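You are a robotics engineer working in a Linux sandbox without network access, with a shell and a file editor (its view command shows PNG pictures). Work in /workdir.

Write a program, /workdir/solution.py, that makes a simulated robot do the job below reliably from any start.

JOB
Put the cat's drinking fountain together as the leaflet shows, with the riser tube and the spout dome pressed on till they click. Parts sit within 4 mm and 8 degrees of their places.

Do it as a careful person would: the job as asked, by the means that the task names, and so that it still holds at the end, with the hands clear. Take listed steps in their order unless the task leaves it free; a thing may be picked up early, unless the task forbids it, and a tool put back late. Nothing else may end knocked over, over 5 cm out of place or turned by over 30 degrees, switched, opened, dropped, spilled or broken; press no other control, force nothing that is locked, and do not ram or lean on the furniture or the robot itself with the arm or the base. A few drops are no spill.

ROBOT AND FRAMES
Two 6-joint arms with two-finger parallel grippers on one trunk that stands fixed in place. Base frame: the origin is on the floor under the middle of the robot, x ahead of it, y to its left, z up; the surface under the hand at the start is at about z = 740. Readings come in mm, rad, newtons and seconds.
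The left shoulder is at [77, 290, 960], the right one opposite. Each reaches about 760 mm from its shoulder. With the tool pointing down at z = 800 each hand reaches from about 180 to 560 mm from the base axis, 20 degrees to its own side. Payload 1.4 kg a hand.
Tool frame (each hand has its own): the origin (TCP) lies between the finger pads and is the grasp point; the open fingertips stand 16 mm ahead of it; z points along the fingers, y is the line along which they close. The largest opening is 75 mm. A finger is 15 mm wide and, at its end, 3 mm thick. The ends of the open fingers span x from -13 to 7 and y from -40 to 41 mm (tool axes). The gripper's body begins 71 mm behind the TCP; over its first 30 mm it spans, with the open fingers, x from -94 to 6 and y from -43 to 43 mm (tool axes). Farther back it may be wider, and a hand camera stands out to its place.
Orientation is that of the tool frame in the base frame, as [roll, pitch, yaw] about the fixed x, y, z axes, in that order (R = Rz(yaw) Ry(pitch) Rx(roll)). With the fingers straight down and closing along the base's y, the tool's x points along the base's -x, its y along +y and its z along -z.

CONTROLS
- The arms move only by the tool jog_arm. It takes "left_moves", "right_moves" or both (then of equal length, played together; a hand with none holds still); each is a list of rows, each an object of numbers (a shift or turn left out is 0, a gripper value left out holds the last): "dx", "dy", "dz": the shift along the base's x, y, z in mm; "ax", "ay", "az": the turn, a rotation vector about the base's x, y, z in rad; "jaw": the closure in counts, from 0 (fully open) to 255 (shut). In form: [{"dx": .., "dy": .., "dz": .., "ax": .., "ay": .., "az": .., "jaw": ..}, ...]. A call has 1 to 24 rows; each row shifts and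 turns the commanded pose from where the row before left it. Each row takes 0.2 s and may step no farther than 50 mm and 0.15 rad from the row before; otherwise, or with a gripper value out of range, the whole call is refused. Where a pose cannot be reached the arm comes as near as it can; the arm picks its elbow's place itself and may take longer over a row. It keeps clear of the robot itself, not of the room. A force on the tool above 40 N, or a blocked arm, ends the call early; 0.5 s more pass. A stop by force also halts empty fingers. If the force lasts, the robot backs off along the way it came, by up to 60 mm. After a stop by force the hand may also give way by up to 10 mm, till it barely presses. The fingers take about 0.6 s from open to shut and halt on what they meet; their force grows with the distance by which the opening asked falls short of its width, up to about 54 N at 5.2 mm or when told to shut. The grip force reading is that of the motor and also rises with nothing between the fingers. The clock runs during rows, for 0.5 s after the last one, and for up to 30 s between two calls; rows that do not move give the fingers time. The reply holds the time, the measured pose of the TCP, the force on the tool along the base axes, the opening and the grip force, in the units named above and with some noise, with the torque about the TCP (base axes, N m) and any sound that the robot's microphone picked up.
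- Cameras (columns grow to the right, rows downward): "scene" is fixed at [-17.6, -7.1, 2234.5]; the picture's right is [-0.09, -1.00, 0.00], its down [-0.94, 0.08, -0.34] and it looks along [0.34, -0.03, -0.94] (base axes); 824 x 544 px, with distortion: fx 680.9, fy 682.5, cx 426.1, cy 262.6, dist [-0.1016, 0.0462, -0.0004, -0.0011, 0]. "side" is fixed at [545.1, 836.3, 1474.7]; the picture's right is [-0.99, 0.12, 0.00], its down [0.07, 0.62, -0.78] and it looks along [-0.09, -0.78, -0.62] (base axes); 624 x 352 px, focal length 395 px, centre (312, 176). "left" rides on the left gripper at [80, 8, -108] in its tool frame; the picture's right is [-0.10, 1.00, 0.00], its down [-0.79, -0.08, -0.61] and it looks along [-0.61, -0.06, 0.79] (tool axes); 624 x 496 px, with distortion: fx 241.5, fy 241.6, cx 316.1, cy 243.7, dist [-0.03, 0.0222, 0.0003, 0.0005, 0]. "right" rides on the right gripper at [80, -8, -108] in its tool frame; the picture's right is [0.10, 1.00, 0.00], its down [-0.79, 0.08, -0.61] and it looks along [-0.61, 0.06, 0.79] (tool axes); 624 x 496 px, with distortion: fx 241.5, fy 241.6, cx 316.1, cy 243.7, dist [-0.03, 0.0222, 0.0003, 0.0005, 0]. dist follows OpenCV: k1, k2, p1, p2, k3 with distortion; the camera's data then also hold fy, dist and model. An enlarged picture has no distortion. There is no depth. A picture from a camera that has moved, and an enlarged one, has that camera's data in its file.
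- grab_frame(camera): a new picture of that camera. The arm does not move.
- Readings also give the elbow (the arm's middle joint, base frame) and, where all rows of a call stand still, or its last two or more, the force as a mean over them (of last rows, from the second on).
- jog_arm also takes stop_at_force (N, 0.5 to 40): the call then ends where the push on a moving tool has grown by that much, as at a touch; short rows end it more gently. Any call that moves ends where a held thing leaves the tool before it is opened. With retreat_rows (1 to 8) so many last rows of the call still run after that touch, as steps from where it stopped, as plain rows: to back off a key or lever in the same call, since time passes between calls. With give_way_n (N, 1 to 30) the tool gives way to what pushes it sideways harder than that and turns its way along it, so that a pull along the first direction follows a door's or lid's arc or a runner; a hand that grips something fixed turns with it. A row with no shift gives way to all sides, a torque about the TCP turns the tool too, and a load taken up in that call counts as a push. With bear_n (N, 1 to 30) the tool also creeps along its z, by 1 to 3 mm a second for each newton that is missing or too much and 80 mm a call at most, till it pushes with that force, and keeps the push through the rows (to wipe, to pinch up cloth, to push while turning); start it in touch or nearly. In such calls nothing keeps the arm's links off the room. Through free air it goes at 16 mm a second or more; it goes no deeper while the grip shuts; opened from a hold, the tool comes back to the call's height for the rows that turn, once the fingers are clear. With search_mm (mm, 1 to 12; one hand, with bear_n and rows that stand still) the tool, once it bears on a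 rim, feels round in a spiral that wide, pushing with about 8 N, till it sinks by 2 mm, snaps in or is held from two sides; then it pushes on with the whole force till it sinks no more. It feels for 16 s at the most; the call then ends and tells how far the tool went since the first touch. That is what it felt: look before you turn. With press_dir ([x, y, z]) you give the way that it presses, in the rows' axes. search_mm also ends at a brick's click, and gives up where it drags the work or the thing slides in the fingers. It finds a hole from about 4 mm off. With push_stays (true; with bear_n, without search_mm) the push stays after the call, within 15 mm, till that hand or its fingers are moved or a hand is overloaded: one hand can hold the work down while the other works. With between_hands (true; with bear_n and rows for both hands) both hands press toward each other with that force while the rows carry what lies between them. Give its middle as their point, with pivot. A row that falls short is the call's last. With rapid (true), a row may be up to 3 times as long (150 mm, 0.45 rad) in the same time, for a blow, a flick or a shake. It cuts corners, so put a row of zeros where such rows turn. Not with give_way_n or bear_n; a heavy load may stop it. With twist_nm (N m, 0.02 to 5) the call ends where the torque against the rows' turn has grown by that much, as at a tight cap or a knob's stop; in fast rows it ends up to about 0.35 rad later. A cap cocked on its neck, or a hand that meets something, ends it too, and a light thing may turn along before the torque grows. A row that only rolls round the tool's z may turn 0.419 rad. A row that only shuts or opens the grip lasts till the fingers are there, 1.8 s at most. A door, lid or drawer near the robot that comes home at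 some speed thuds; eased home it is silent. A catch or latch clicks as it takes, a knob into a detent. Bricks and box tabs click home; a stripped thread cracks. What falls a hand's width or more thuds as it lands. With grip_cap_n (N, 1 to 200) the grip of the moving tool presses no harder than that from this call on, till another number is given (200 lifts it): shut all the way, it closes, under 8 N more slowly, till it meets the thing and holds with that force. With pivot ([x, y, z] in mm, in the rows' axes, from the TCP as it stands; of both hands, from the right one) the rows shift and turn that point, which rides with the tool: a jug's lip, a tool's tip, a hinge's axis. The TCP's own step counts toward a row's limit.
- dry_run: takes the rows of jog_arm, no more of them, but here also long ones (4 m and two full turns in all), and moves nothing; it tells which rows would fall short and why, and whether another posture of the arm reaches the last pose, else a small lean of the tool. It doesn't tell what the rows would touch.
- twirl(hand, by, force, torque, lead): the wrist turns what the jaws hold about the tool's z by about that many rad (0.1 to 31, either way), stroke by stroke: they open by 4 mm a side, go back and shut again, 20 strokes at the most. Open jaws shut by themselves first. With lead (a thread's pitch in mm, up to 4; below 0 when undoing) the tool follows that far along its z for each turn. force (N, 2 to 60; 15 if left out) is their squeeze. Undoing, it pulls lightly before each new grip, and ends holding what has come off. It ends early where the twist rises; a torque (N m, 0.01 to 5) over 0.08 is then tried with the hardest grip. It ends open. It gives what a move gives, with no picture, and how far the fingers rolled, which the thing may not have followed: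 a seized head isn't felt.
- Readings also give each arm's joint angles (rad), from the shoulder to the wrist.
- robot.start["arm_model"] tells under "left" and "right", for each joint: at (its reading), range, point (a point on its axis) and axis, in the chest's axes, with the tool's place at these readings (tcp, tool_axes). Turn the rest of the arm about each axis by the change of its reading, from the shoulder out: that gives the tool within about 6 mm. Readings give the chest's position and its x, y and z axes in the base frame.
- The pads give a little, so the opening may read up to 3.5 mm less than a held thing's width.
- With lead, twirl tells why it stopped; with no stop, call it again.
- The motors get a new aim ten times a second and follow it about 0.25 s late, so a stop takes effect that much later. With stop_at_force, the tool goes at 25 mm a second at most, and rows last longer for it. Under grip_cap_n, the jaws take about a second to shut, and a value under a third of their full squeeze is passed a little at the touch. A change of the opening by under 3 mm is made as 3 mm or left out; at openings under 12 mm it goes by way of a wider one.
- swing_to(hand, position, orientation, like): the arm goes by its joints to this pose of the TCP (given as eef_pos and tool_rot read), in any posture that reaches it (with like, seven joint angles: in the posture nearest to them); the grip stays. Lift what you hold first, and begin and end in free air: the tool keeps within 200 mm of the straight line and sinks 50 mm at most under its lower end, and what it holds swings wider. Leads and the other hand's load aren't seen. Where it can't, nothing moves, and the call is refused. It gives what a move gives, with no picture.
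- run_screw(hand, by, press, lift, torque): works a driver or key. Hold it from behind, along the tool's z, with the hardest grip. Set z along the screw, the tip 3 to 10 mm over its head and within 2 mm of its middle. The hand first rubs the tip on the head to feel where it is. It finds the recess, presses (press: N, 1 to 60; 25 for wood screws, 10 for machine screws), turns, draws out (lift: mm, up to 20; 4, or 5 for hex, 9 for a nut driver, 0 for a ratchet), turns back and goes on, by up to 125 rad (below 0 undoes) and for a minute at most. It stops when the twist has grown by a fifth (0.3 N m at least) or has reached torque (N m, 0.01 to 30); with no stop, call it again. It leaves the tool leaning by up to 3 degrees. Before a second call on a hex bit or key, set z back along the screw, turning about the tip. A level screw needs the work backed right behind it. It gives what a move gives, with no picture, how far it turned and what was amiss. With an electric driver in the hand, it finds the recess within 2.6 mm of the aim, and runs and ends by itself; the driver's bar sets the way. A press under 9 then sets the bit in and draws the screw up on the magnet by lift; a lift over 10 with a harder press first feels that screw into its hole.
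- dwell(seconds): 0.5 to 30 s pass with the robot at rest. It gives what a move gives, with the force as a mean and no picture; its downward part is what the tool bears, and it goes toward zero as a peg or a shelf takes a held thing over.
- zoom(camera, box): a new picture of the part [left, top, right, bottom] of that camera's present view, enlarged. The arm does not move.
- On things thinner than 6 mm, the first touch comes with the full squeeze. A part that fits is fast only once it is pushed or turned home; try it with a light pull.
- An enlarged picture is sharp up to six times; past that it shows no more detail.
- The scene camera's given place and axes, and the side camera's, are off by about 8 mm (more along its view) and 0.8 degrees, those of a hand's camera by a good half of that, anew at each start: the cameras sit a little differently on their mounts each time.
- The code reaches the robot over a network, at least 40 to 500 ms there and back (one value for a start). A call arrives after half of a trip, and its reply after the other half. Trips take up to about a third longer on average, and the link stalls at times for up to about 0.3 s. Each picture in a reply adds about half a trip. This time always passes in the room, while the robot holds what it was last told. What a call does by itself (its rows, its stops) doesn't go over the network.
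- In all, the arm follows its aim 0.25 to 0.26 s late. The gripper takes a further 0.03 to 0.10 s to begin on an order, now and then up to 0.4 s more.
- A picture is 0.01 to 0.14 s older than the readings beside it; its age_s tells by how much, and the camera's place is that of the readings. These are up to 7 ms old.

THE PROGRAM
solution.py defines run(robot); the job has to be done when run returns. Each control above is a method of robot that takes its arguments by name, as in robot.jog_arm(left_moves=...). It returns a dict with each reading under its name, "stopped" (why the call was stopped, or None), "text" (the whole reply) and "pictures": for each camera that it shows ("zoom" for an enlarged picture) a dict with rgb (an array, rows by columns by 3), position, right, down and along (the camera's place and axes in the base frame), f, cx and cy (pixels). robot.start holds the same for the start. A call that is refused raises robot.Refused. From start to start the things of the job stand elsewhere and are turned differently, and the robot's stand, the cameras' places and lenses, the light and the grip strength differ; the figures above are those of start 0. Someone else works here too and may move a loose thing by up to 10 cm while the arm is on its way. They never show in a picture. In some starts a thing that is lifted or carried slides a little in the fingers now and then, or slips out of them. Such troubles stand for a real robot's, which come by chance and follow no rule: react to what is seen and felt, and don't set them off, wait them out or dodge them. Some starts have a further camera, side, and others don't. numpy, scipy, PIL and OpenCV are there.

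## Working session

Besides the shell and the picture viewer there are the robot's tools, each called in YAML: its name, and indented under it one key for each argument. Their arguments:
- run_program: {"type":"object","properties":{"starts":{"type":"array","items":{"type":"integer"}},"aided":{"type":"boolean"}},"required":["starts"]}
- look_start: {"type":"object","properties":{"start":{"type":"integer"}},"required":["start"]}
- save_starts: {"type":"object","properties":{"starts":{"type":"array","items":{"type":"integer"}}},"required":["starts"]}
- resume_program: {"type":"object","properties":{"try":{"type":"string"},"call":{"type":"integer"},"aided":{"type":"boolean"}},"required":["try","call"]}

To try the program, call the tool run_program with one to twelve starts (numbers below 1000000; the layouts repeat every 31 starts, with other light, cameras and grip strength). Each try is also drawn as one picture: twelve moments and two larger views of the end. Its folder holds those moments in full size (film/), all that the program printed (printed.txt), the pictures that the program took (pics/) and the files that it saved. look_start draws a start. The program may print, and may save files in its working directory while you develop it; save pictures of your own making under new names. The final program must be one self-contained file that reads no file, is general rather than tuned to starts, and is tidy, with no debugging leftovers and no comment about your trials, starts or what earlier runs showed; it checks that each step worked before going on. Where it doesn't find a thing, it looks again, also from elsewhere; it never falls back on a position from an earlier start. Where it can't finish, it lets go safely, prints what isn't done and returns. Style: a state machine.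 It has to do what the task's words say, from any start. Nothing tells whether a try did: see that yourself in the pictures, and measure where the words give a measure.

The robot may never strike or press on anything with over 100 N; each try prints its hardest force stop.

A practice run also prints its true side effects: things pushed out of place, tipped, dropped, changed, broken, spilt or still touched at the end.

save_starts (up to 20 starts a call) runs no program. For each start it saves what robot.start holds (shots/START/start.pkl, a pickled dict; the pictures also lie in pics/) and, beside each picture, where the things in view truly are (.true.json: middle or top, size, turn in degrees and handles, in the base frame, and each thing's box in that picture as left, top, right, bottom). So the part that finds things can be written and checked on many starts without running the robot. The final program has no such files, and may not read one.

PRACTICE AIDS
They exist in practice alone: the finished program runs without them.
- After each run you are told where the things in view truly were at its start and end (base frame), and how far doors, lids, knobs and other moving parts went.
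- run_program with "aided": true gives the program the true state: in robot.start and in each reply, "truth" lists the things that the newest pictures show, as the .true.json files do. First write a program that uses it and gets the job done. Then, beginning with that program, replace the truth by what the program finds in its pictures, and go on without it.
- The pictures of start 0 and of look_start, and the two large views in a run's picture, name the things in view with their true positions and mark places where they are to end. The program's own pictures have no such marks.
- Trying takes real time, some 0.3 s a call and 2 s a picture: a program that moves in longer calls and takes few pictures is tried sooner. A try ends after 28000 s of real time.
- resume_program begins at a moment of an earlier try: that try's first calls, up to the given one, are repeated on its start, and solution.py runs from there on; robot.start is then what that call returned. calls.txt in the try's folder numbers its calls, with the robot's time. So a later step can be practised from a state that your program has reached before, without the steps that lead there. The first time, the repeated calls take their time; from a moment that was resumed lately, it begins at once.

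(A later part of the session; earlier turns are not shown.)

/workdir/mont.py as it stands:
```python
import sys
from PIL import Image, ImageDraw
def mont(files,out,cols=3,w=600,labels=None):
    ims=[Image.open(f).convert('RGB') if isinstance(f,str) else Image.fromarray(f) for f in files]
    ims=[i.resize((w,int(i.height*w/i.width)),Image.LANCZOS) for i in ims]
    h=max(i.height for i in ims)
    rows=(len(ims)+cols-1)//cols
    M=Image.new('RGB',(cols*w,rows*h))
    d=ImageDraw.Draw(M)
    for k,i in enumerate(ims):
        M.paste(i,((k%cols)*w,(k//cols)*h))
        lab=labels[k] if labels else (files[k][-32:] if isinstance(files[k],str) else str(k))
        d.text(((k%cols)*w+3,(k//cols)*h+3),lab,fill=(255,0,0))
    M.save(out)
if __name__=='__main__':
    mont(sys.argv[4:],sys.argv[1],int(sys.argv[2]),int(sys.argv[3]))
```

View /tmp/a.png

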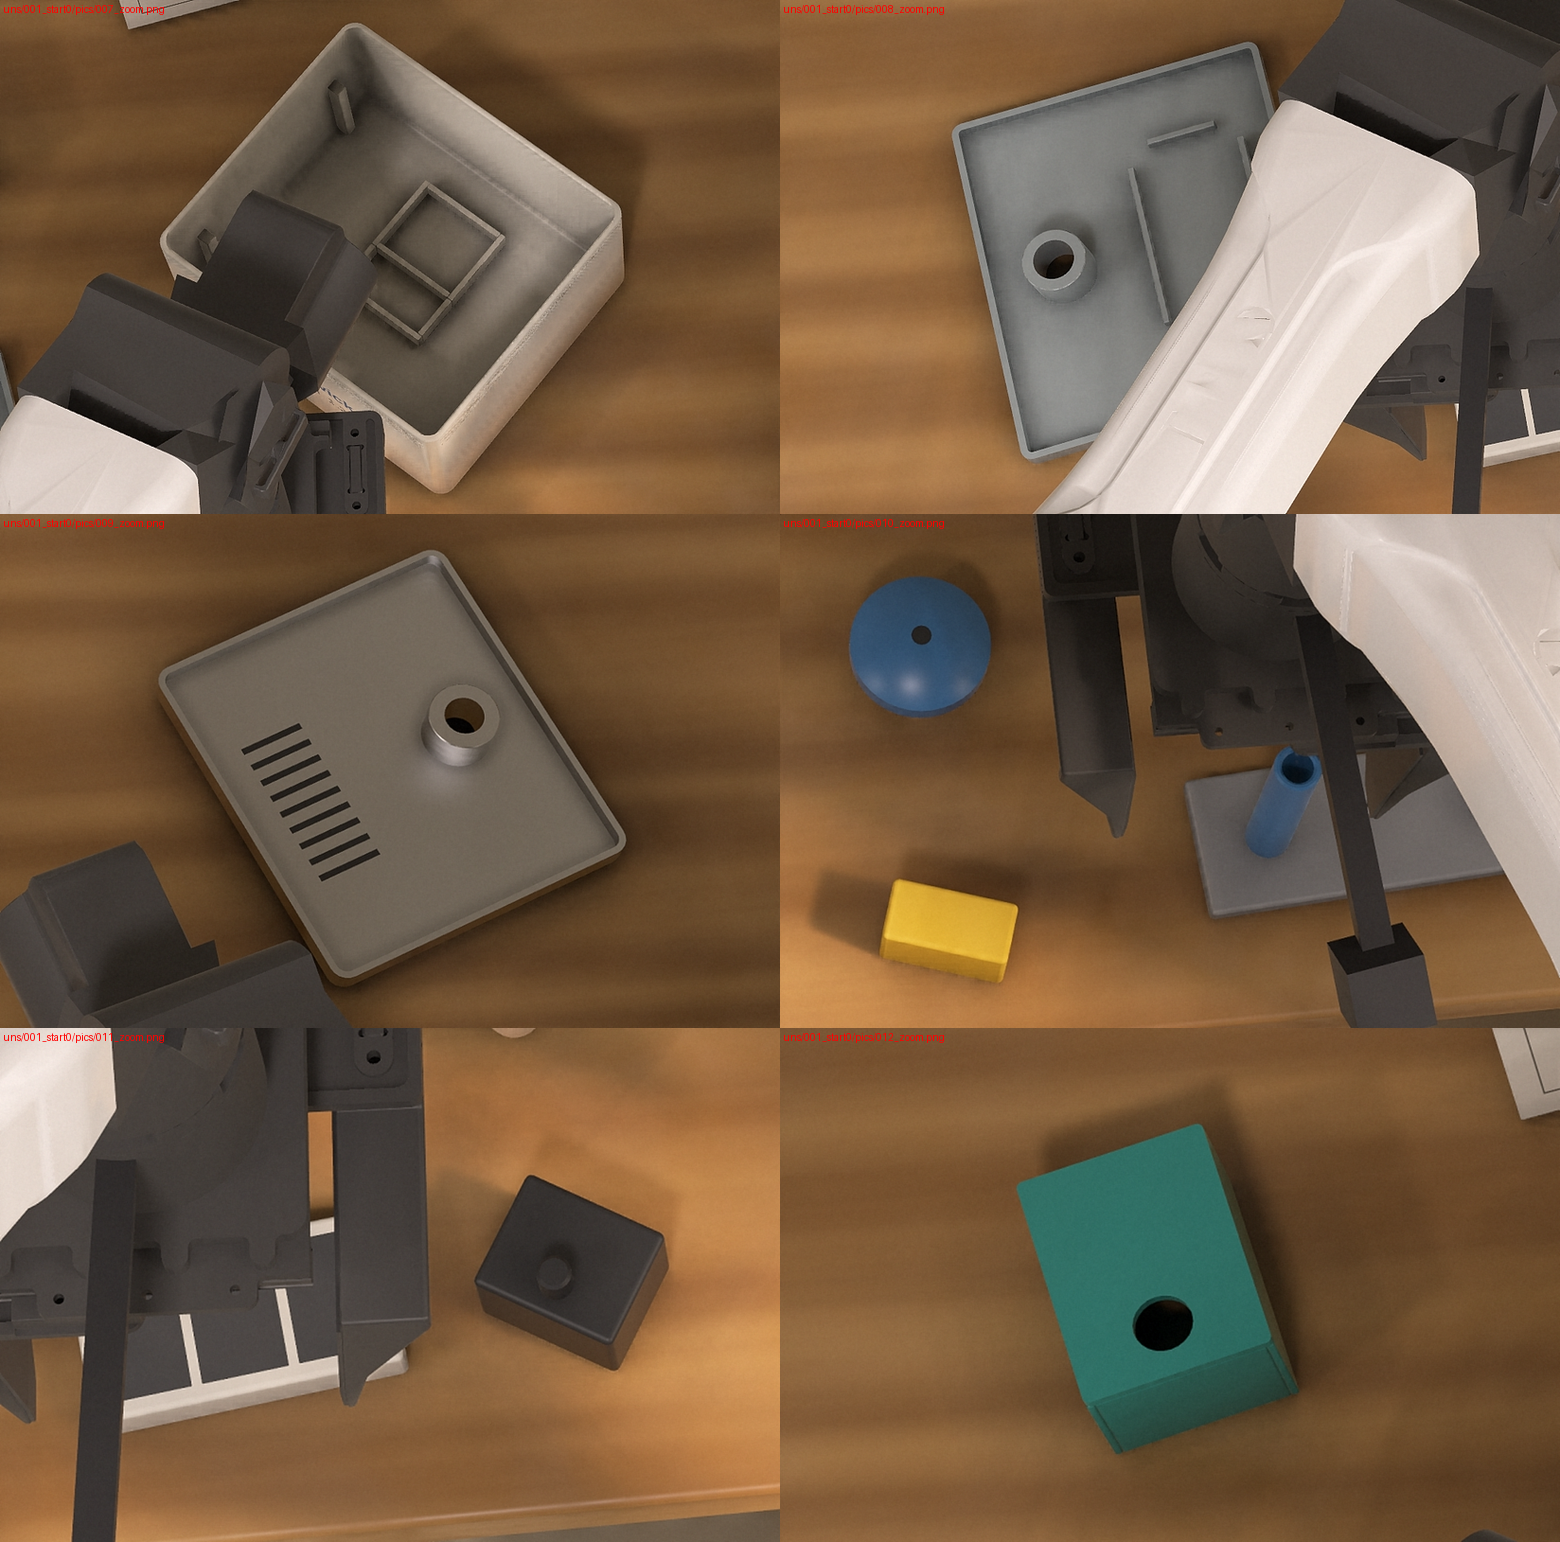

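View /tmp/b.png

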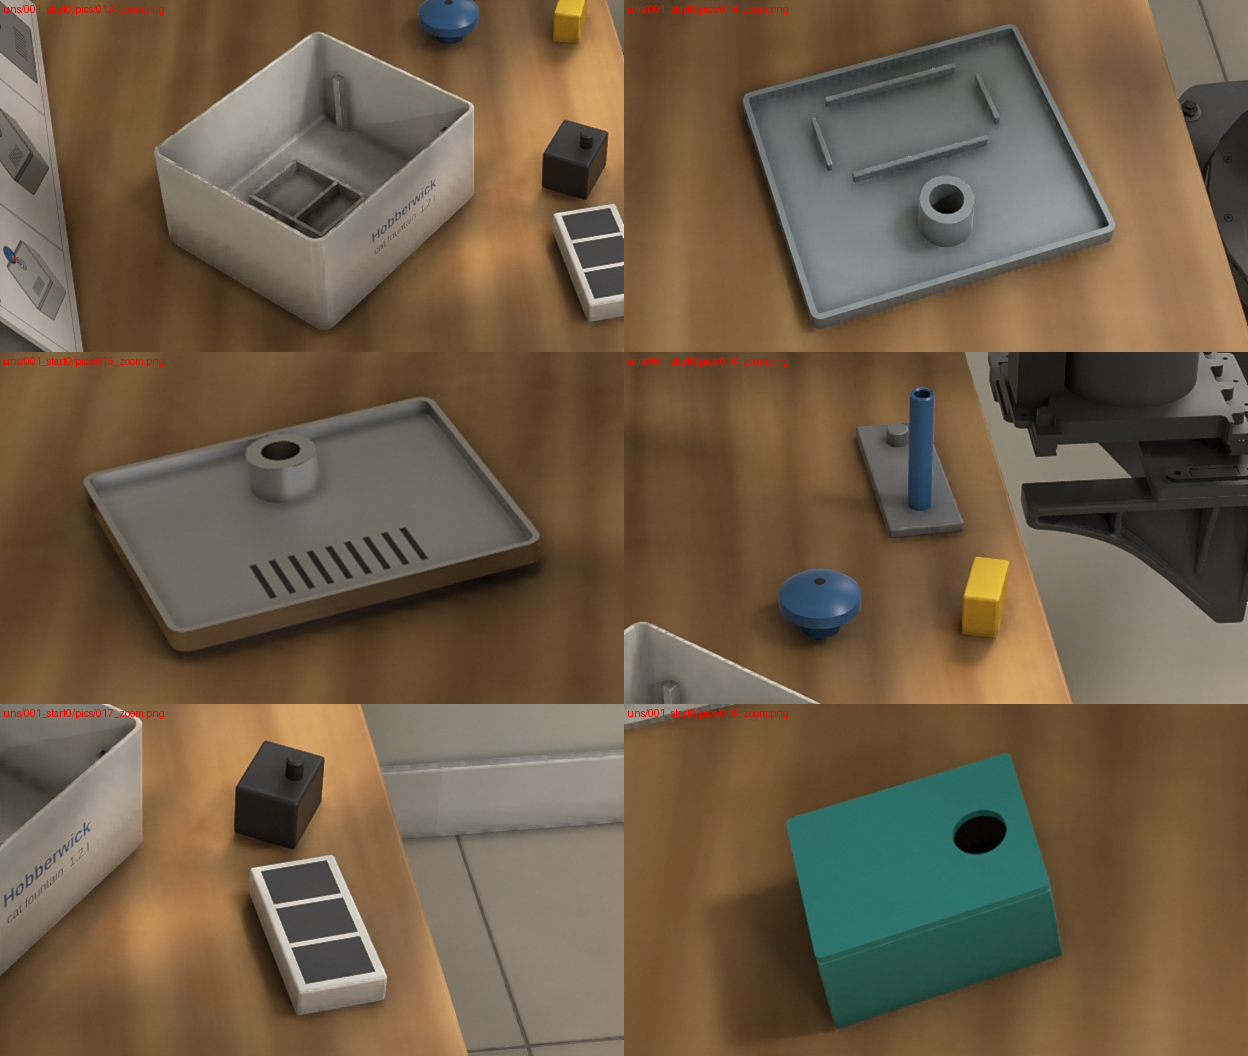

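View /tmp/c.png

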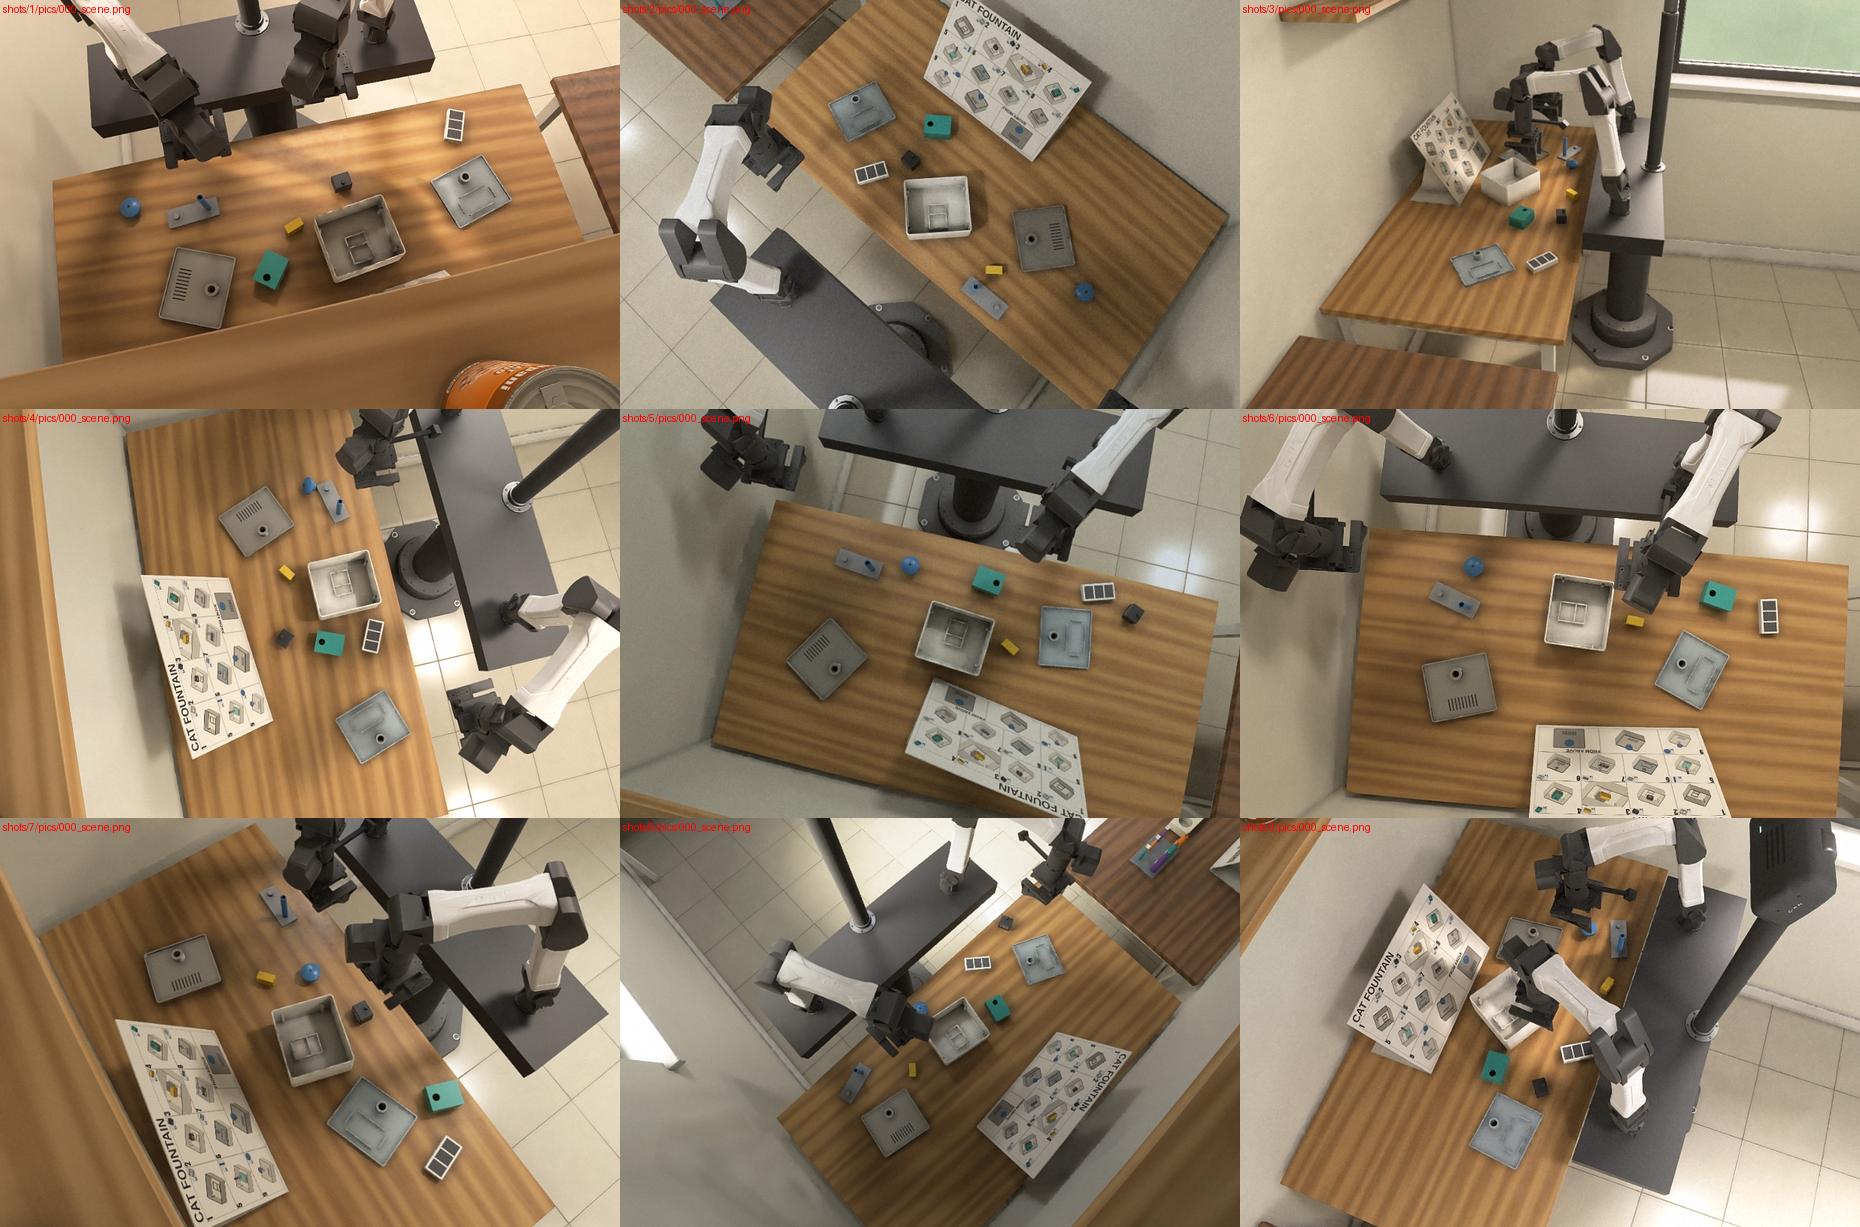

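```bash
cd /workdir; cat > lay.py <<'EOF'
import json,pickle,numpy as np,glob
for s in range(20):
    st=pickle.load(open(f'shots/{s}/start.pkl','rb'))
    T={}
    for f in glob.glob(f'shots/{s}/pics/*.true.json'):
        for t in json.load(open(f))['things']: T[t['name']]=t
    print(s,'cams',{k:(np.round(v['position']).tolist(),round(v['f'])) for k,v in st['pictures'].items() if k in('scene','side')},'L',st['left_eef_pos'],'R',st['right_eef_pos'],'chest',st['chest position'], st['chest axes'][0])
    print('    ',' '.join(f"{n.split()[-1]}({t['centre'][0]:.0f},{t['centre'][1]:.0f},{t['foot_top_z'][0]:.0f}|{t['yaw']:.0f})" for n,t in sorted(T.items())))
    if s==0: sz={n:t['size'] for n,t in T.items()}
    for n,t in T.items():
        if t['size']!=sz.get(n): print('   SIZE',n,t['size'])
EOF
python lay.py; python mont.py /tmp/c.png 3 620 shots/{10,11,12,13,14,15,16,17,18}/pics/000_scene.png
```

```text
0 cams {'scene': ([-18.0, -7.0, 2234.0], 681), 'side': ([545.0, 836.0, 1475.0], 395)} L [307.3, 132.3, 979.0] R [335.7, -206.6, 978.3] chest [0.1, 0.0, 960.0] [1.0, -0.0002, 0.0]
     filter(382,149,740|-83) plate(693,-399,740|-159) stand(386,-286,740|-86) deck(467,330,740|12) block(359,-130,740|-108) pump(385,52,740|60) tank(571,75,740|-133) cover(673,316,740|105) tube(384,-246,748|-86) dome(461,-131,740|174)
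1 cams {'scene': ([759.0, -2.0, 1840.0], 609), 'side': ([68.0, 756.0, 1461.0], 331)} L [252.5, 100.7, 1020.2] R [297.7, -152.4, 978.4] chest [0.0, -0.0, 959.8] [1.0, -0.0002, 0.0]
     filter(311,465,740|156) plate(578,-257,740|-23) stand(392,-244,740|-86) deck(492,451,740|105) block(485,-5,740|-71) pump(401,134,740|-84) tank(556,135,740|-83) cover(578,-79,740|-127) tube(389,-204,748|-86) dome(350,-392,740|1)
2 cams {'scene': ([264.0, 0.0, 1915.0], 564), 'side': ([165.0, 594.0, 1755.0], 375)} L [239.0, 490.8, 977.1] R [281.5, -434.5, 975.9] chest [0.1, -0.1, 960.0] [1.0, 0.0, 0.0]
     filter(440,381,740|-33) plate(606,-109,740|47) stand(377,-85,740|-90) deck(564,537,740|-21) block(448,-57,740|128) pump(539,318,740|-91) tank(476,165,740|134) cover(666,325,740|35) tube(377,-45,748|-90) dome(559,-284,740|-97)
3 cams {'scene': ([58.0, 1652.0, 1782.0], 681), 'side': ([-59.0, 167.0, 1864.0], 459)} L [342.9, 199.4, 978.5] R [318.8, -103.3, 979.1] chest [0.2, -0.0, 960.0] [1.0, -0.0002, 0.0]
     filter(282,459,740|44) plate(479,-203,740|-122) stand(292,-269,740|-117) deck(463,494,740|-143) block(239,74,740|-39) pump(257,218,740|101) tank(473,61,740|55) leaflet(726,-22,740|-90) cover(390,252,740|160) tube(310,-233,748|-117) dome(267,-147,740|162)
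   SIZE leaflet [420.0, 193.0, 265.0]
4 cams {'scene': ([580.0, 315.0, 1890.0], 545), 'side': ([-186.0, 1068.0, 2244.0], 484)} L [234.2, 494.4, 976.1] R [319.0, -94.9, 978.9] chest [0.0, 0.0, 959.9] [1.0, 0.0, 0.0]
     filter(417,277,740|65) plate(671,-119,740|23) stand(440,-135,740|-78) deck(472,518,740|18) block(614,52,740|125) pump(658,232,740|-137) tank(469,126,740|-179) cover(541,271,740|-112) tube(431,-96,748|-78) dome(499,-190,725|-162)
5 cams {'scene': ([625.0, 5.0, 1931.0], 578), 'side': ([291.0, 790.0, 1542.0], 326)} L [295.8, 160.0, 978.0] R [267.9, -454.7, 976.5] chest [0.1, 0.0, 960.2] [1.0, -0.0002, 0.0]
     filter(378,393,740|-73) plate(722,-290,740|-33) stand(451,-268,740|-97) deck(520,329,740|-172) block(580,183,740|-119) pump(417,499,740|-24) tank(592,33,740|85) cover(420,88,740|-9) tube(456,-229,748|-97) dome(425,-127,740|71)
6 cams {'scene': ([467.0, 19.0, 1926.0], 603), 'side': ([39.0, 737.0, 1569.0], 325)} L [280.8, 184.7, 1005.4] R [277.7, -440.0, 1009.0] chest [0.2, 0.1, 960.1] [1.0, -0.0002, 0.0]
     filter(378,571,740|-174) plate(619,-219,740|106) stand(398,-252,740|-111) deck(531,376,740|155) block(416,215,740|-98) pump(282,197,740|-6) tank(408,69,740|176) cover(337,427,740|165) tube(412,-215,748|-111) dome(309,-207,740|87)
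7 cams {'scene': ([694.0, 368.0, 1844.0], 629), 'side': ([40.0, 1063.0, 1667.0], 484)} L [311.8, 115.5, 978.4] R [309.6, -131.9, 977.5] chest [-0.0, -0.1, 960.1] [1.0, -0.0002, 0.0]
     filter(419,467,740|19) plate(681,-278,740|168) stand(373,-304,740|-92) deck(501,308,740|109) block(517,-128,740|129) pump(369,82,740|84) tank(516,81,740|-107) cover(336,358,740|-111) tube(375,-264,748|-92) dome(415,-78,740|-74)
8 cams {'scene': ([534.0, -197.0, 1870.0], 454), 'side': ([-423.0, 1620.0, 2190.0], 484)} L [282.1, 434.2, 977.5] R [293.2, -159.9, 978.7] chest [0.2, -0.0, 960.1] [1.0, -0.0002, 0.0]
     filter(303,206,740|-129) plate(500,-366,740|80) stand(316,-378,740|-74) deck(439,379,740|156) block(417,-212,740|-41) pump(263,392,740|23) tank(424,-28,740|-100) cover(466,135,740|74) tube(305,-340,748|-74) dome(285,-54,740|128)
9 cams {'scene': ([131.0, 549.0, 2104.0], 681), 'side': ([-389.0, 797.0, 1742.0], 484)} L [303.4, 138.1, 978.7] R [304.8, -137.6, 978.9] chest [0.0, -0.1, 959.9] [1.0, -0.0002, 0.0]
     filter(247,141,740|-148) plate(496,-133,740|-176) stand(247,-242,740|-70) deck(354,409,740|-96) block(232,-76,740|75) pump(308,273,740|126) tank(465,95,740|-31) leaflet(705,126,740|-90) cover(442,263,740|5) tube(234,-205,748|-70) dome(342,-237,740|-159)
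   SIZE leaflet [420.0, 193.0, 265.0]
10 cams {'scene': ([612.0, -187.0, 1826.0], 408), 'side': ([-85.0, -51.0, 2151.0], 484)} L [291.4, 170.3, 999.4] R [320.5, -97.4, 978.7] chest [-0.1, 0.1, 959.9] [1.0, -0.0002, 0.0]
     filter(544,409,740|75) plate(578,-227,740|173) stand(326,-155,740|-122) deck(345,473,740|2) block(353,102,740|74) pump(263,177,740|112) tank(485,60,740|171) cover(526,205,740|-63) tube(347,-121,748|-122) dome(374,-330,740|-150)
11 cams {'scene': ([774.0, -339.0, 2203.0], 623), 'side': ([119.0, -313.0, 1880.0], 456)} L [261.2, 76.2, 1005.5] R [278.3, -183.5, 1028.3] chest [0.1, 0.1, 960.1] [1.0, -0.0002, 0.0]
     filter(298,254,740|131) plate(530,-381,740|135) stand(308,-383,740|-60) deck(511,372,740|-55) block(335,5,740|31) pump(468,0,740|-155) tank(480,-133,740|9) cover(466,175,740|1) tube(288,-348,748|-60) dome(315,-253,740|-172)
12 cams {'scene': ([185.0, 399.0, 1831.0], 476), 'side': ([-61.0, 1499.0, 1826.0], 484)} L [302.7, 137.9, 1010.6] R [308.9, -128.4, 1002.2] chest [0.1, -0.1, 959.9] [1.0, -0.0002, 0.0]
     filter(307,432,740|52) plate(540,-260,740|-166) stand(380,-158,740|-93) deck(498,476,740|165) block(400,209,740|-39) pump(304,81,740|-69) tank(489,59,740|-153) cover(515,266,740|-136) tube(382,-118,748|-93) dome(354,-307,740|-105)
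13 cams {'scene': ([790.0, -172.0, 1772.0], 560), 'side': ([108.0, 260.0, 2095.0], 479)} L [274.2, 30.0, 979.2] R [330.0, -208.4, 978.7] chest [-0.0, -0.0, 960.0] [1.0, -0.0002, 0.0]
     filter(364,-129,740|-108) plate(542,-331,740|5) stand(365,-336,740|-96) deck(449,291,740|-3) block(443,-165,740|89) pump(349,131,740|89) tank(521,-35,740|11) cover(642,207,740|-121) tube(369,-296,748|-96) dome(477,-457,740|-89)
14 cams {'scene': ([153.0, 141.0, 1892.0], 616), 'side': ([829.0, 721.0, 1476.0], 379)} L [279.2, 443.8, 977.2] R [289.8, -164.4, 978.3] chest [0.0, -0.2, 960.0] [1.0, -0.0002, 0.0]
     filter(464,235,740|50) plate(601,-401,740|164) stand(376,-336,740|-121) deck(655,321,740|128) block(334,-119,740|95) pump(322,33,740|7) tank(483,32,740|60) cover(333,239,740|-158) tube(396,-301,748|-121) dome(434,-137,740|49)
15 cams {'scene': ([604.0, 7.0, 1891.0], 570), 'side': ([0.0, 1275.0, 1892.0], 484)} L [298.1, 396.5, 977.6] R [316.6, -237.4, 1029.0] chest [0.2, 0.1, 960.0] [1.0, -0.0002, 0.0]
     filter(454,339,740|-23) plate(582,-426,740|-19) stand(393,-340,740|-72) deck(582,152,740|174) block(431,28,740|-50) pump(680,-61,740|-146) tank(506,-109,740|-164) cover(410,187,740|-115) tube(381,-302,748|-72) dome(411,-466,740|-58)
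16 cams {'scene': ([746.0, 23.0, 1814.0], 669), 'side': ([-883.0, 1371.0, 2046.0], 484)} L [303.1, 138.9, 978.8] R [302.8, -139.1, 978.2] chest [-0.1, -0.0, 960.0] [1.0, -0.0002, 0.0]
     filter(372,444,740|-92) plate(558,-169,740|96) stand(335,-274,740|-86) deck(675,430,740|93) block(435,-174,740|-2) pump(387,184,740|-126) tank(479,51,740|173) cover(535,205,740|120) tube(332,-234,748|-86) dome(422,-330,740|85)
17 cams {'scene': ([156.0, 312.0, 1740.0], 662), 'side': ([521.0, 853.0, 1362.0], 429)} L [266.7, 457.0, 976.5] R [344.4, -198.3, 978.4] chest [0.1, -0.1, 959.8] [1.0, -0.0002, 0.0]
     filter(348,220,740|-19) plate(524,-197,740|-5) stand(385,-267,740|-96) deck(568,243,740|-3) block(378,16,740|-24) pump(588,387,740|65) tank(582,53,740|1) cover(395,114,740|58) tube(389,-227,748|-96) dome(302,-251,740|-66)
18 cams {'scene': ([716.0, -228.0, 2191.0], 681), 'side': ([105.0, 113.0, 1858.0], 484)} L [335.1, 215.6, 978.5] R [256.9, -99.8, 1030.6] chest [0.0, -0.1, 960.0] [1.0, -0.0002, 0.0]
     filter(256,244,740|-164) plate(450,-341,740|-62) stand(240,-294,740|-114) deck(420,402,740|-125) block(401,217,740|-34) pump(263,89,740|64) tank(418,46,740|-6) cover(507,228,740|-149) tube(256,-257,748|-114) dome(414,-118,740|105)
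19 cams {'scene': ([668.0, -109.0, 1795.0], 632), 'side': ([122.0, 266.0, 1795.0], 402)} L [260.6, 91.3, 1022.9] R [295.1, -155.6, 978.2] chest [0.0, 0.0, 960.0] [1.0, -0.0002, 0.0]
     filter(369,453,740|-77) plate(490,-230,740|-19) stand(281,-257,740|-127) deck(516,202,740|171) block(388,145,740|-98) pump(321,228,740|-158) tank(459,16,740|4) cover(279,-20,740|-93) tube(305,-225,748|-127) dome(265,-313,748|-107)
```

View /tmp/c.png

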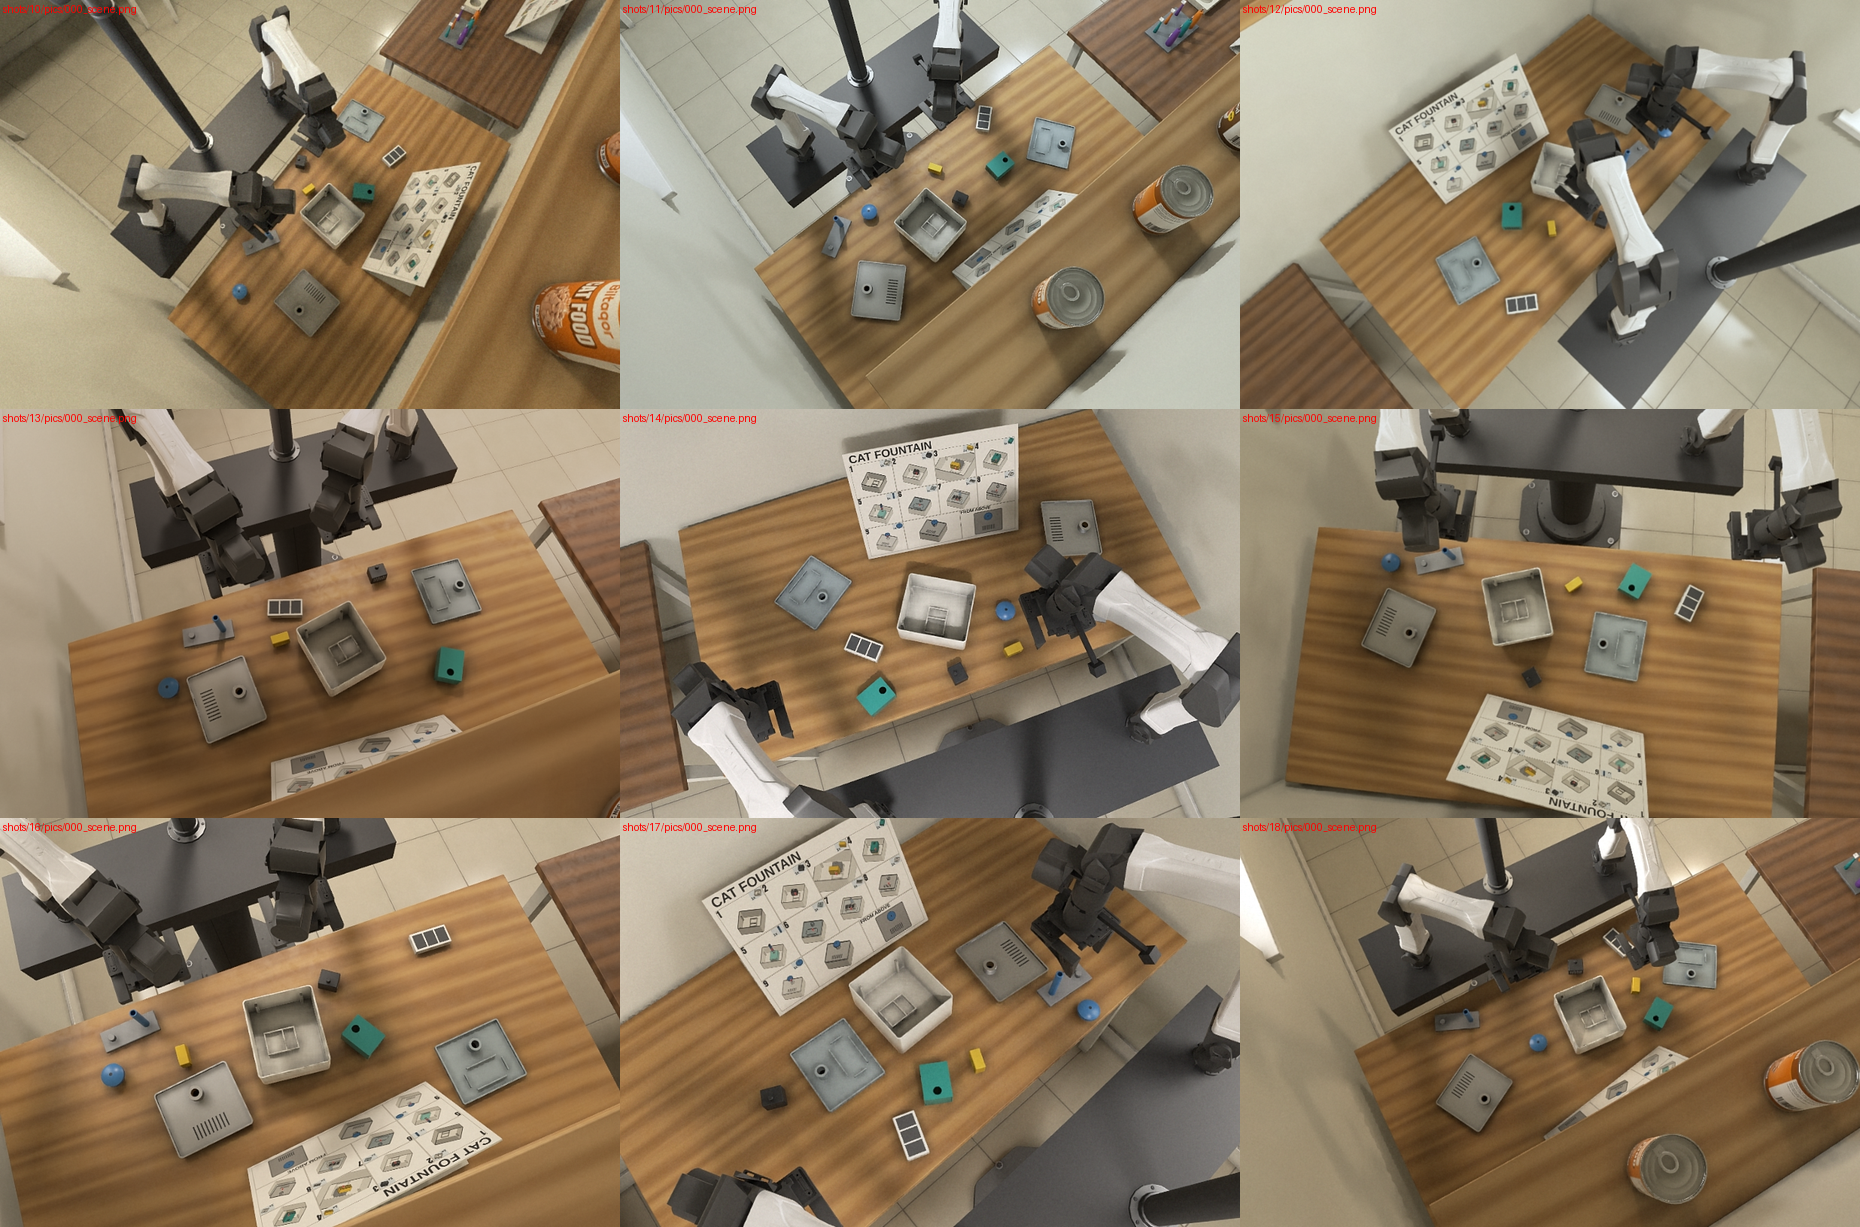

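```bash
mkdir -p /workdir/dev; cd /workdir; mv mont.py lay.py dev/; cat > dev/k0.py <<'EOF'
import pickle,numpy as np,json,glob
from scipy.spatial.transform import Rotation as Rot
np.set_printoptions(precision=3,suppress=True,linewidth=150)
for s in (0,2,11):
  st=pickle.load(open(f'shots/{s}/start.pkl','rb'))
  for side in ('left','right'):
    m=st['arm_model'][side]
    P=np.array(m['point']);A=np.array(m['axis']);q=np.array(m['at']);tcp=np.array(m['tcp']);Rt=np.array(m['tool_axes']).T
    for j in range(6,-1,-1):
        if j==2: continue
        R=Rot.from_rotvec(-A[j]/np.linalg.norm(A[j])*q[j]).as_matrix() if j!=5 else Rot.from_rotvec(-A[j]/np.linalg.norm(A[j])*(q[j]-np.pi/2)).as_matrix()
        P[j+1:]=(P[j+1:]-P[j])@R.T+P[j];A[j+1:]=A[j+1:]@R.T;tcp=R@(tcp-P[j])+P[j];Rt=R@Rt
    print(s,side,'P',P.round(1).tolist(),'\n  A',A.round(3).tolist(),'\n  tcp',tcp,Rt.round(3).tolist())
for s in range(20):
    T={}
    for f in glob.glob(f'shots/{s}/pics/*.true.json'):
        for t in json.load(open(f))['things']: T[t['name']]=t
    print(s,' '.join(f"{n.split()[-1]}:{np.hypot(t['centre'][0]-60,t['centre'][1]-300):.0f}/{np.hypot(t['centre'][0]-60,t['centre'][1]+300):.0f}" for n,t in sorted(T.items()) if n not in('leaflet','drying stand')),[ (n,t['tilt']) for n,t in T.items() if t['tilt']])
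EOF
python dev/k0.py
```

```text
0 left P [[60.0, 300.0, -40.9], [80.0, 300.0, 0.0], [80.0, 300.0, 0.0], [80.0, 300.0, 264.0], [20.0, 299.9, 509.0], [-19.5, 300.0, 583.0], [20.1, 300.0, 618.3]] 
  A [[0.0, 0.0, -1.0], [-0.0, 1.0, 0.0], [0.0, 0.0, 0.0], [-0.0, 1.0, 0.0], [-0.0, 1.0, -0.0], [-1.0, -0.0, 0.0], [-0.0, -0.0, -1.0]] 
  tcp [ 64.012 300.007 749.304] [[1.0, -0.0, 0.0], [0.0, 1.0, 0.0], [-0.0, -0.0, 1.0]]
0 right P [[60.0, -300.0, -40.9], [80.0, -300.0, -0.0], [80.0, -300.0, -0.0], [80.0, -300.0, 264.0], [19.9, -300.0, 508.9], [-19.6, -300.0, 583.0], [20.0, -300.0, 618.2]] 
  A [[0.0, 0.0, 1.0], [-0.0, 1.0, 0.0], [0.0, 0.0, 0.0], [-0.0, 1.0, 0.0], [-0.0, 1.0, -0.0], [1.0, 0.0, -0.0], [0.0, 0.0, 1.0]] 
  tcp [  63.958 -300.008  749.327] [[1.0, -0.0, 0.0], [0.0, 1.0, 0.0], [-0.0, -0.0, 1.0]]
2 left P [[60.0, 300.0, -40.9], [80.0, 300.0, 0.0], [80.0, 300.0, 0.0], [80.0, 300.0, 264.0], [19.9, 299.9, 509.0], [-19.5, 300.0, 583.0], [20.0, 300.0, 618.3]] 
  A [[0.0, 0.0, -1.0], [-0.0, 1.0, 0.0], [0.0, 0.0, 0.0], [-0.0, 1.0, 0.0], [-0.0, 1.0, 0.0], [-1.0, -0.0, 0.0], [0.0, 0.0, -1.0]] 
  tcp [ 63.965 300.014 749.288] [[1.0, 0.0, -0.0], [0.0, 1.0, -0.0], [-0.0, -0.0, 1.0]]
2 right P [[60.0, -300.0, -40.9], [80.0, -300.0, -0.0], [80.0, -300.0, -0.0], [80.0, -300.0, 264.0], [20.0, -300.0, 508.9], [-19.5, -300.0, 582.9], [20.0, -300.0, 618.2]] 
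  A [[0.0, 0.0, 1.0], [-0.0, 1.0, 0.0], [0.0, 0.0, 0.0], [-0.0, 1.0, 0.0], [-0.0, 1.0, -0.0], [1.0, 0.0, -0.0], [0.0, 0.0, 1.0]] 
  tcp [  64.066 -299.98   749.246] [[1.0, -0.0, 0.0], [0.0, 1.0, 0.0], [-0.0, 0.0, 1.0]]
11 left P [[60.0, 300.0, -40.9], [80.0, 300.0, 0.0], [80.0, 300.0, 0.0], [80.0, 299.9, 264.0], [20.0, 300.0, 509.0], [-19.5, 300.0, 583.0], [20.0, 300.0, 618.3]] 
  A [[0.0, 0.0, -1.0], [-0.0, 1.0, 0.0], [0.0, 0.0, 0.0], [-0.0, 1.0, -0.0], [-0.0, 1.0, -0.0], [-1.0, -0.0, -0.0], [0.0, 0.0, -1.0]] 
  tcp [ 64.012 300.012 749.325] [[1.0, -0.0, -0.0], [0.0, 1.0, -0.0], [0.0, 0.0, 1.0]]
11 right P [[60.0, -300.0, -40.9], [80.0, -300.0, -0.0], [80.0, -300.0, -0.0], [80.0, -299.9, 264.0], [20.0, -300.0, 509.0], [-19.4, -300.0, 582.9], [20.1, -300.0, 618.3]] 
  A [[0.0, 0.0, 1.0], [-0.0, 1.0, 0.0], [0.0, 0.0, 0.0], [-0.0, 1.0, -0.0], [-0.0, 1.0, -0.0], [1.0, 0.0, 0.0], [-0.0, -0.0, 1.0]] 
  tcp [  64.029 -299.996  749.307] [[1.0, -0.0, -0.0], [0.0, 1.0, -0.0], [0.0, 0.0, 1.0]]
0 filter:356/553 plate:943/641 deck:408/750 block:524/344 pump:409/479 tank:558/634 cover:613/869 tube:635/328 dome:589/435 []
1 filter:300/805 plate:761/520 deck:458/866 block:523/517 pump:379/552 tank:523/660 cover:642/563 tube:602/343 dome:750/304 []
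2 filter:389/780 plate:682/578 deck:557/977 block:527/458 pump:479/782 tank:437/624 cover:607/871 tube:469/407 dome:768/499 []
3 filter:273/791 plate:655/430 deck:447/890 block:288/415 pump:213/554 tank:477/549 cover:333/643 tube:589/259 dome:493/257 []
4 filter:358/679 plate:741/637 deck:466/916 block:607/656 pump:602/800 tank:444/591 cover:482/747 tube:543/423 dome:658/453 [('spout dome', 54)]
5 filter:331/762 plate:887/662 deck:461/779 block:533/710 pump:409/875 tank:595/628 cover:418/529 tube:661/402 dome:562/404 []
6 filter:418/927 plate:763/565 deck:477/824 block:366/626 pump:245/544 tank:418/507 cover:305/778 tube:624/362 dome:565/266 []
7 filter:396/847 plate:848/621 deck:441/751 block:626/488 pump:378/491 tank:506/594 cover:282/714 tube:646/317 dome:519/419 []
8 filter:261/561 plate:798/445 deck:387/778 block:624/368 pump:223/721 tank:490/454 cover:438/595 tube:685/248 dome:419/333 []
9 filter:245/479 plate:614/467 deck:314/768 block:413/282 pump:249/624 tank:454/566 cover:384/680 tube:534/198 dome:607/289 []
10 filter:496/858 plate:739/523 deck:333/824 block:354/497 pump:237/518 tank:488/557 cover:476/687 tube:510/338 dome:704/315 []
11 filter:242/603 plate:827/477 deck:457/809 block:403/411 pump:506/506 tank:603/452 cover:425/625 tube:687/233 dome:609/259 []
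12 filter:280/773 plate:738/482 deck:472/891 block:352/612 pump:328/452 tank:492/559 cover:456/726 tube:528/370 dome:674/294 []
13 filter:526/349 plate:794/483 deck:389/708 block:602/406 pump:335/519 tank:570/532 cover:589/772 tube:671/309 dome:864/446 []
14 filter:409/670 plate:885/550 deck:595/860 block:501/328 pump:374/424 tank:501/538 cover:280/604 tube:689/336 dome:575/408 []
15 filter:396/751 plate:894/537 deck:543/690 block:460/495 pump:717/664 tank:605/485 cover:368/600 tube:682/321 dome:843/388 []
16 filter:344/807 plate:684/515 deck:629/955 block:604/396 pump:347/584 tank:487/547 cover:484/693 tube:599/280 dome:727/363 []
17 filter:299/594 plate:680/475 deck:511/744 block:426/448 pump:535/866 tank:577/630 cover:383/533 tube:621/337 dome:602/247 []
18 filter:204/578 plate:750/392 deck:374/789 block:351/619 pump:293/439 tank:439/498 cover:453/692 tube:590/201 dome:548/398 []
19 filter:345/814 plate:682/436 deck:466/678 block:363/553 pump:271/589 tank:490/509 cover:388/355 tube:579/256 dome:646/205 []
```

```bash
cd /workdir; cat > solution.py <<'EOF'
import numpy as np, time, os
from scipy.spatial.transform import Rotation as Rot
np.set_printoptions(precision=2,suppress=True,linewidth=170)
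def pose(r,s): return np.array(r[s+'_eef_pos']),Rot.from_euler('xyz',r[s+'_tool_rot']).as_matrix()
def down(yaw,tilt=0): return Rot.from_euler('z',yaw,degrees=True).as_matrix()@Rot.from_euler('y',180-tilt,degrees=True).as_matrix()
def run(robot):
    print(os.getcwd(), os.path.exists('/workdir/dev'), os.cpu_count())
    s='left'
    r=robot.start
    c=list(pose(r,s))
    def rep(tag,r):
        p,R=pose(r,s)
        print(tag,'t',r['time'],'cmd',c[0],'err',p-c[0],np.degrees(Rot.from_matrix(R@c[1].T).as_rotvec()),'F',r[s+'_wrist_force'],r['stopped'],list(r['pictures']))
    def mv(p,R=None,step=40,extra=0,**kw):
        R=c[1] if R is None else R
        d=np.array(p,float)-c[0];w=Rot.from_matrix(R@c[1].T).as_rotvec()
        n=int(max(1,np.ceil(np.linalg.norm(d)/step),np.ceil(np.linalg.norm(w)/0.14)))
        rows=[dict(zip(('dx','dy','dz','ax','ay','az'),map(float,np.r_[d,w]/n)))]*n+[{'dx':0}]*extra
        r=robot.jog_arm(**{s+'_moves':rows},**kw)
        c[0]=np.array(p,float);c[1]=R
        return r
    r=mv([400,150,900],down(0));rep('go',r);print(r['text']);print(list(r))
    for k in range(2): r=mv(c[0]);rep('hold',r)
    for ax in range(3):
        for sg,n in((1,8),(-1,12)):
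            for k in range(n):
                d=np.zeros(3);d[ax]=sg*1.0
                r=mv(c[0]+d);rep(f'ax{ax}',r)
    for p in ([450,100,900],[350,100,900],[400,50,900],[400,150,900],[400,100,950],[400,100,880]):
        r=mv(p);rep('far',r)
    r=robot.dry_run(left_moves=[{'dx':300}]);print(r)
EOF
```

```text
(no output)
```

run_program:
  starts: [18]

```text
start 18: the program ran to its end; ended at 61 s after 70 calls; force stops 0; side effects: none; picture: runs/003_start18/film.png
truly, at the start (base frame, mm): fountain tank middle [418.0, 46.0, 782.0], turned -6.0 degrees; fountain pump middle [263.0, 89.0, 763.0], turned 64.0 degrees; foam block middle [401.0, 217.0, 755.0], turned -34.0 degrees; pump cover middle [507.0, 228.0, 760.0], turned -149.0 degrees; filter deck middle [420.0, 402.0, 752.0], turned -125.0 degrees; carbon filter middle [256.0, 244.0, 749.0], turned -164.0 degrees; drinking plate middle [450.0, -341.0, 754.0], turned -62.0 degrees; riser tube middle [256.0, -257.0, 790.0], turned -114.0 degrees; spout dome middle [414.0, -118.0, 757.0], turned 105.0 degrees; drying stand middle [240.0, -294.0, 753.0], turned -114.0 degrees
truly, at the end (base frame, mm): fountain tank middle [418.0, 46.0, 782.0], turned -6.0 degrees; fountain pump middle [263.0, 89.0, 763.0], turned 64.0 degrees; foam block middle [401.0, 217.0, 755.0], turned -34.0 degrees; pump cover middle [507.0, 228.0, 760.0], turned -149.0 degrees; filter deck middle [420.0, 402.0, 752.0], turned -125.0 degrees; carbon filter middle [256.0, 244.0, 749.0], turned -164.0 degrees; drinking plate middle [450.0, -341.0, 754.0], turned -62.0 degrees; riser tube middle [256.0, -257.0, 790.0], turned -114.0 degrees; spout dome middle [414.0, -118.0, 757.0], turned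 105.0 degrees; leaflet middle [714.0, -8.0, 873.0], turned -81.0 degrees; drying stand middle [240.0, -294.0, 753.0], turned -114.0 degrees
 -0.21] F [-0.7, 0.2, -1.0] None []
ax2 t 42.2 cmd [396. 146. 906.] err [ 0.8  2.6 -4.4] [ 0.49  0.06 -0.21] F [0.0, 0.1, -0.7] None []
ax2 t 43.1 cmd [396. 146. 907.] err [ 0.1  2.7 -5. ] [ 0.61  0.17 -0.21] F [-1.0, 0.6, -0.4] None []
ax2 t 44.0 cmd [396. 146. 908.] err [ 0.9  2.7 -4.5] [ 0.49  0.06 -0.21] F [-0.3, 0.3, -0.3] None []
ax2 t 44.8 cmd [396. 146. 907.] err [ 1.   2.4 -3.4] [ 0.49  0.06 -0.21] F [0.2, 0.5, -0.9] None []
ax2 t 45.6 cmd [396. 146. 906.] err [ 1.4  2.  -2.8] [ 0.49 -0.   -0.21] F [-0.8, 0.6, -1.1] None []
ax2 t 46.5 cmd [396. 146. 905.] err [ 1.3  2.1 -1.6] [ 0.49 -0.   -0.21] F [0.8, 0.1, -0.2] None []
ax2 t 47.4 cmd [396. 146. 904.] err [ 1.5  2.3 -0.8] [ 0.49 -0.   -0.21] F [-0.3, -0.5, -0.1] None []
ax2 t 48.2 cmd [396. 146. 903.] err [1.9 2.5 0.3] [ 0.38 -0.06 -0.21] F [2.0, -0.7, 1.6] None []
ax2 t 49.0 cmd [396. 146. 902.] err [0.1 2.8 0.1] [ 0.61  0.17 -0.21] F [-0.1, -0.1, -0.1] None []
ax2 t 49.9 cmd [396. 146. 901.] err [-0.4  2.8  0.5] [ 0.61  0.29 -0.21] F [0.9, 0.4, -0.2] None []
ax2 t 50.7 cmd [396. 146. 900.] err [-0.7  2.8  0.8] [ 0.61  0.29 -0.21] F [1.5, -0.4, 0.8] None []
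ax2 t 51.6 cmd [396. 146. 899.] err [-0.8  3.   1.6] [ 0.61  0.4  -0.21] F [-0.7, 0.3, 0.4] None []
ax2 t 52.4 cmd [396. 146. 898.] err [0.1 2.7 2.1] [ 0.61  0.23 -0.21] F [0.1, -0.3, -0.3] None []
ax2 t 53.3 cmd [396. 146. 897.] err [-0.3  2.7  2.3] [ 0.61  0.23 -0.21] F [0.8, -0.6, 0.6] None []
ax2 t 54.1 cmd [396. 146. 896.] err [0.  2.8 2.1] [ 0.61  0.23 -0.21] F [0.9, 0.4, 1.0] None []
far t 55.2 cmd [450. 100. 900.] err [0.7 2.5 2.1] [ 0.2  -0.69 -0.32] F [-3.6, 0.9, -0.3] None []
far t 56.5 cmd [350. 100. 900.] err [ 0.4  2.5 -4.6] [ 1.01  0.97 -0.33] F [1.9, -1.2, 0.0] None []
far t 57.6 cmd [400.  50. 900.] err [3.6 1.2 3.4] [-0.32 -1.03 -0.27] F [0.1, 0.5, -0.5] None []
far t 58.8 cmd [400. 150. 900.] err [-1.9  0.5 -4.6] [0.89 1.03 0.08] F [2.0, -1.8, 1.1] None []
far t 59.9 cmd [400. 100. 950.] err [0.  2.6 0. ] [ 0.09 -0.57 -0.32] F [-2.4, 2.1, -0.8] None []
far t 60.9 cmd [400. 100. 880.] err [1.1 1.3 6.8] [ 0.09 -0.69 -0.32] F [0.9, -0.9, 0.5] None []
{'stopped': None, 'text': 'left hand would fall short: row 1 (row 1: joint 4 at its end (1 is at the shoulder); short by 216.0 mm and 0.0 rad; no clear posture reaches the last pose from here)', 'left hand would fall short': 'row 1 (row 1: joint 4 at its end (1 is at the shoulder); short by 216.0 mm and 0.0 rad; no clear posture reaches the last pose from here)', 'pictures': {}}
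```

```bash
cd /workdir; cut -c1-420 runs/002_start18/printed.txt; ls runs/002_start18/pics | head
```

```text
cut: runs/002_start18/printed.txt: No such file or directory
ls: cannot access 'runs/002_start18/pics': No such file or directory
```

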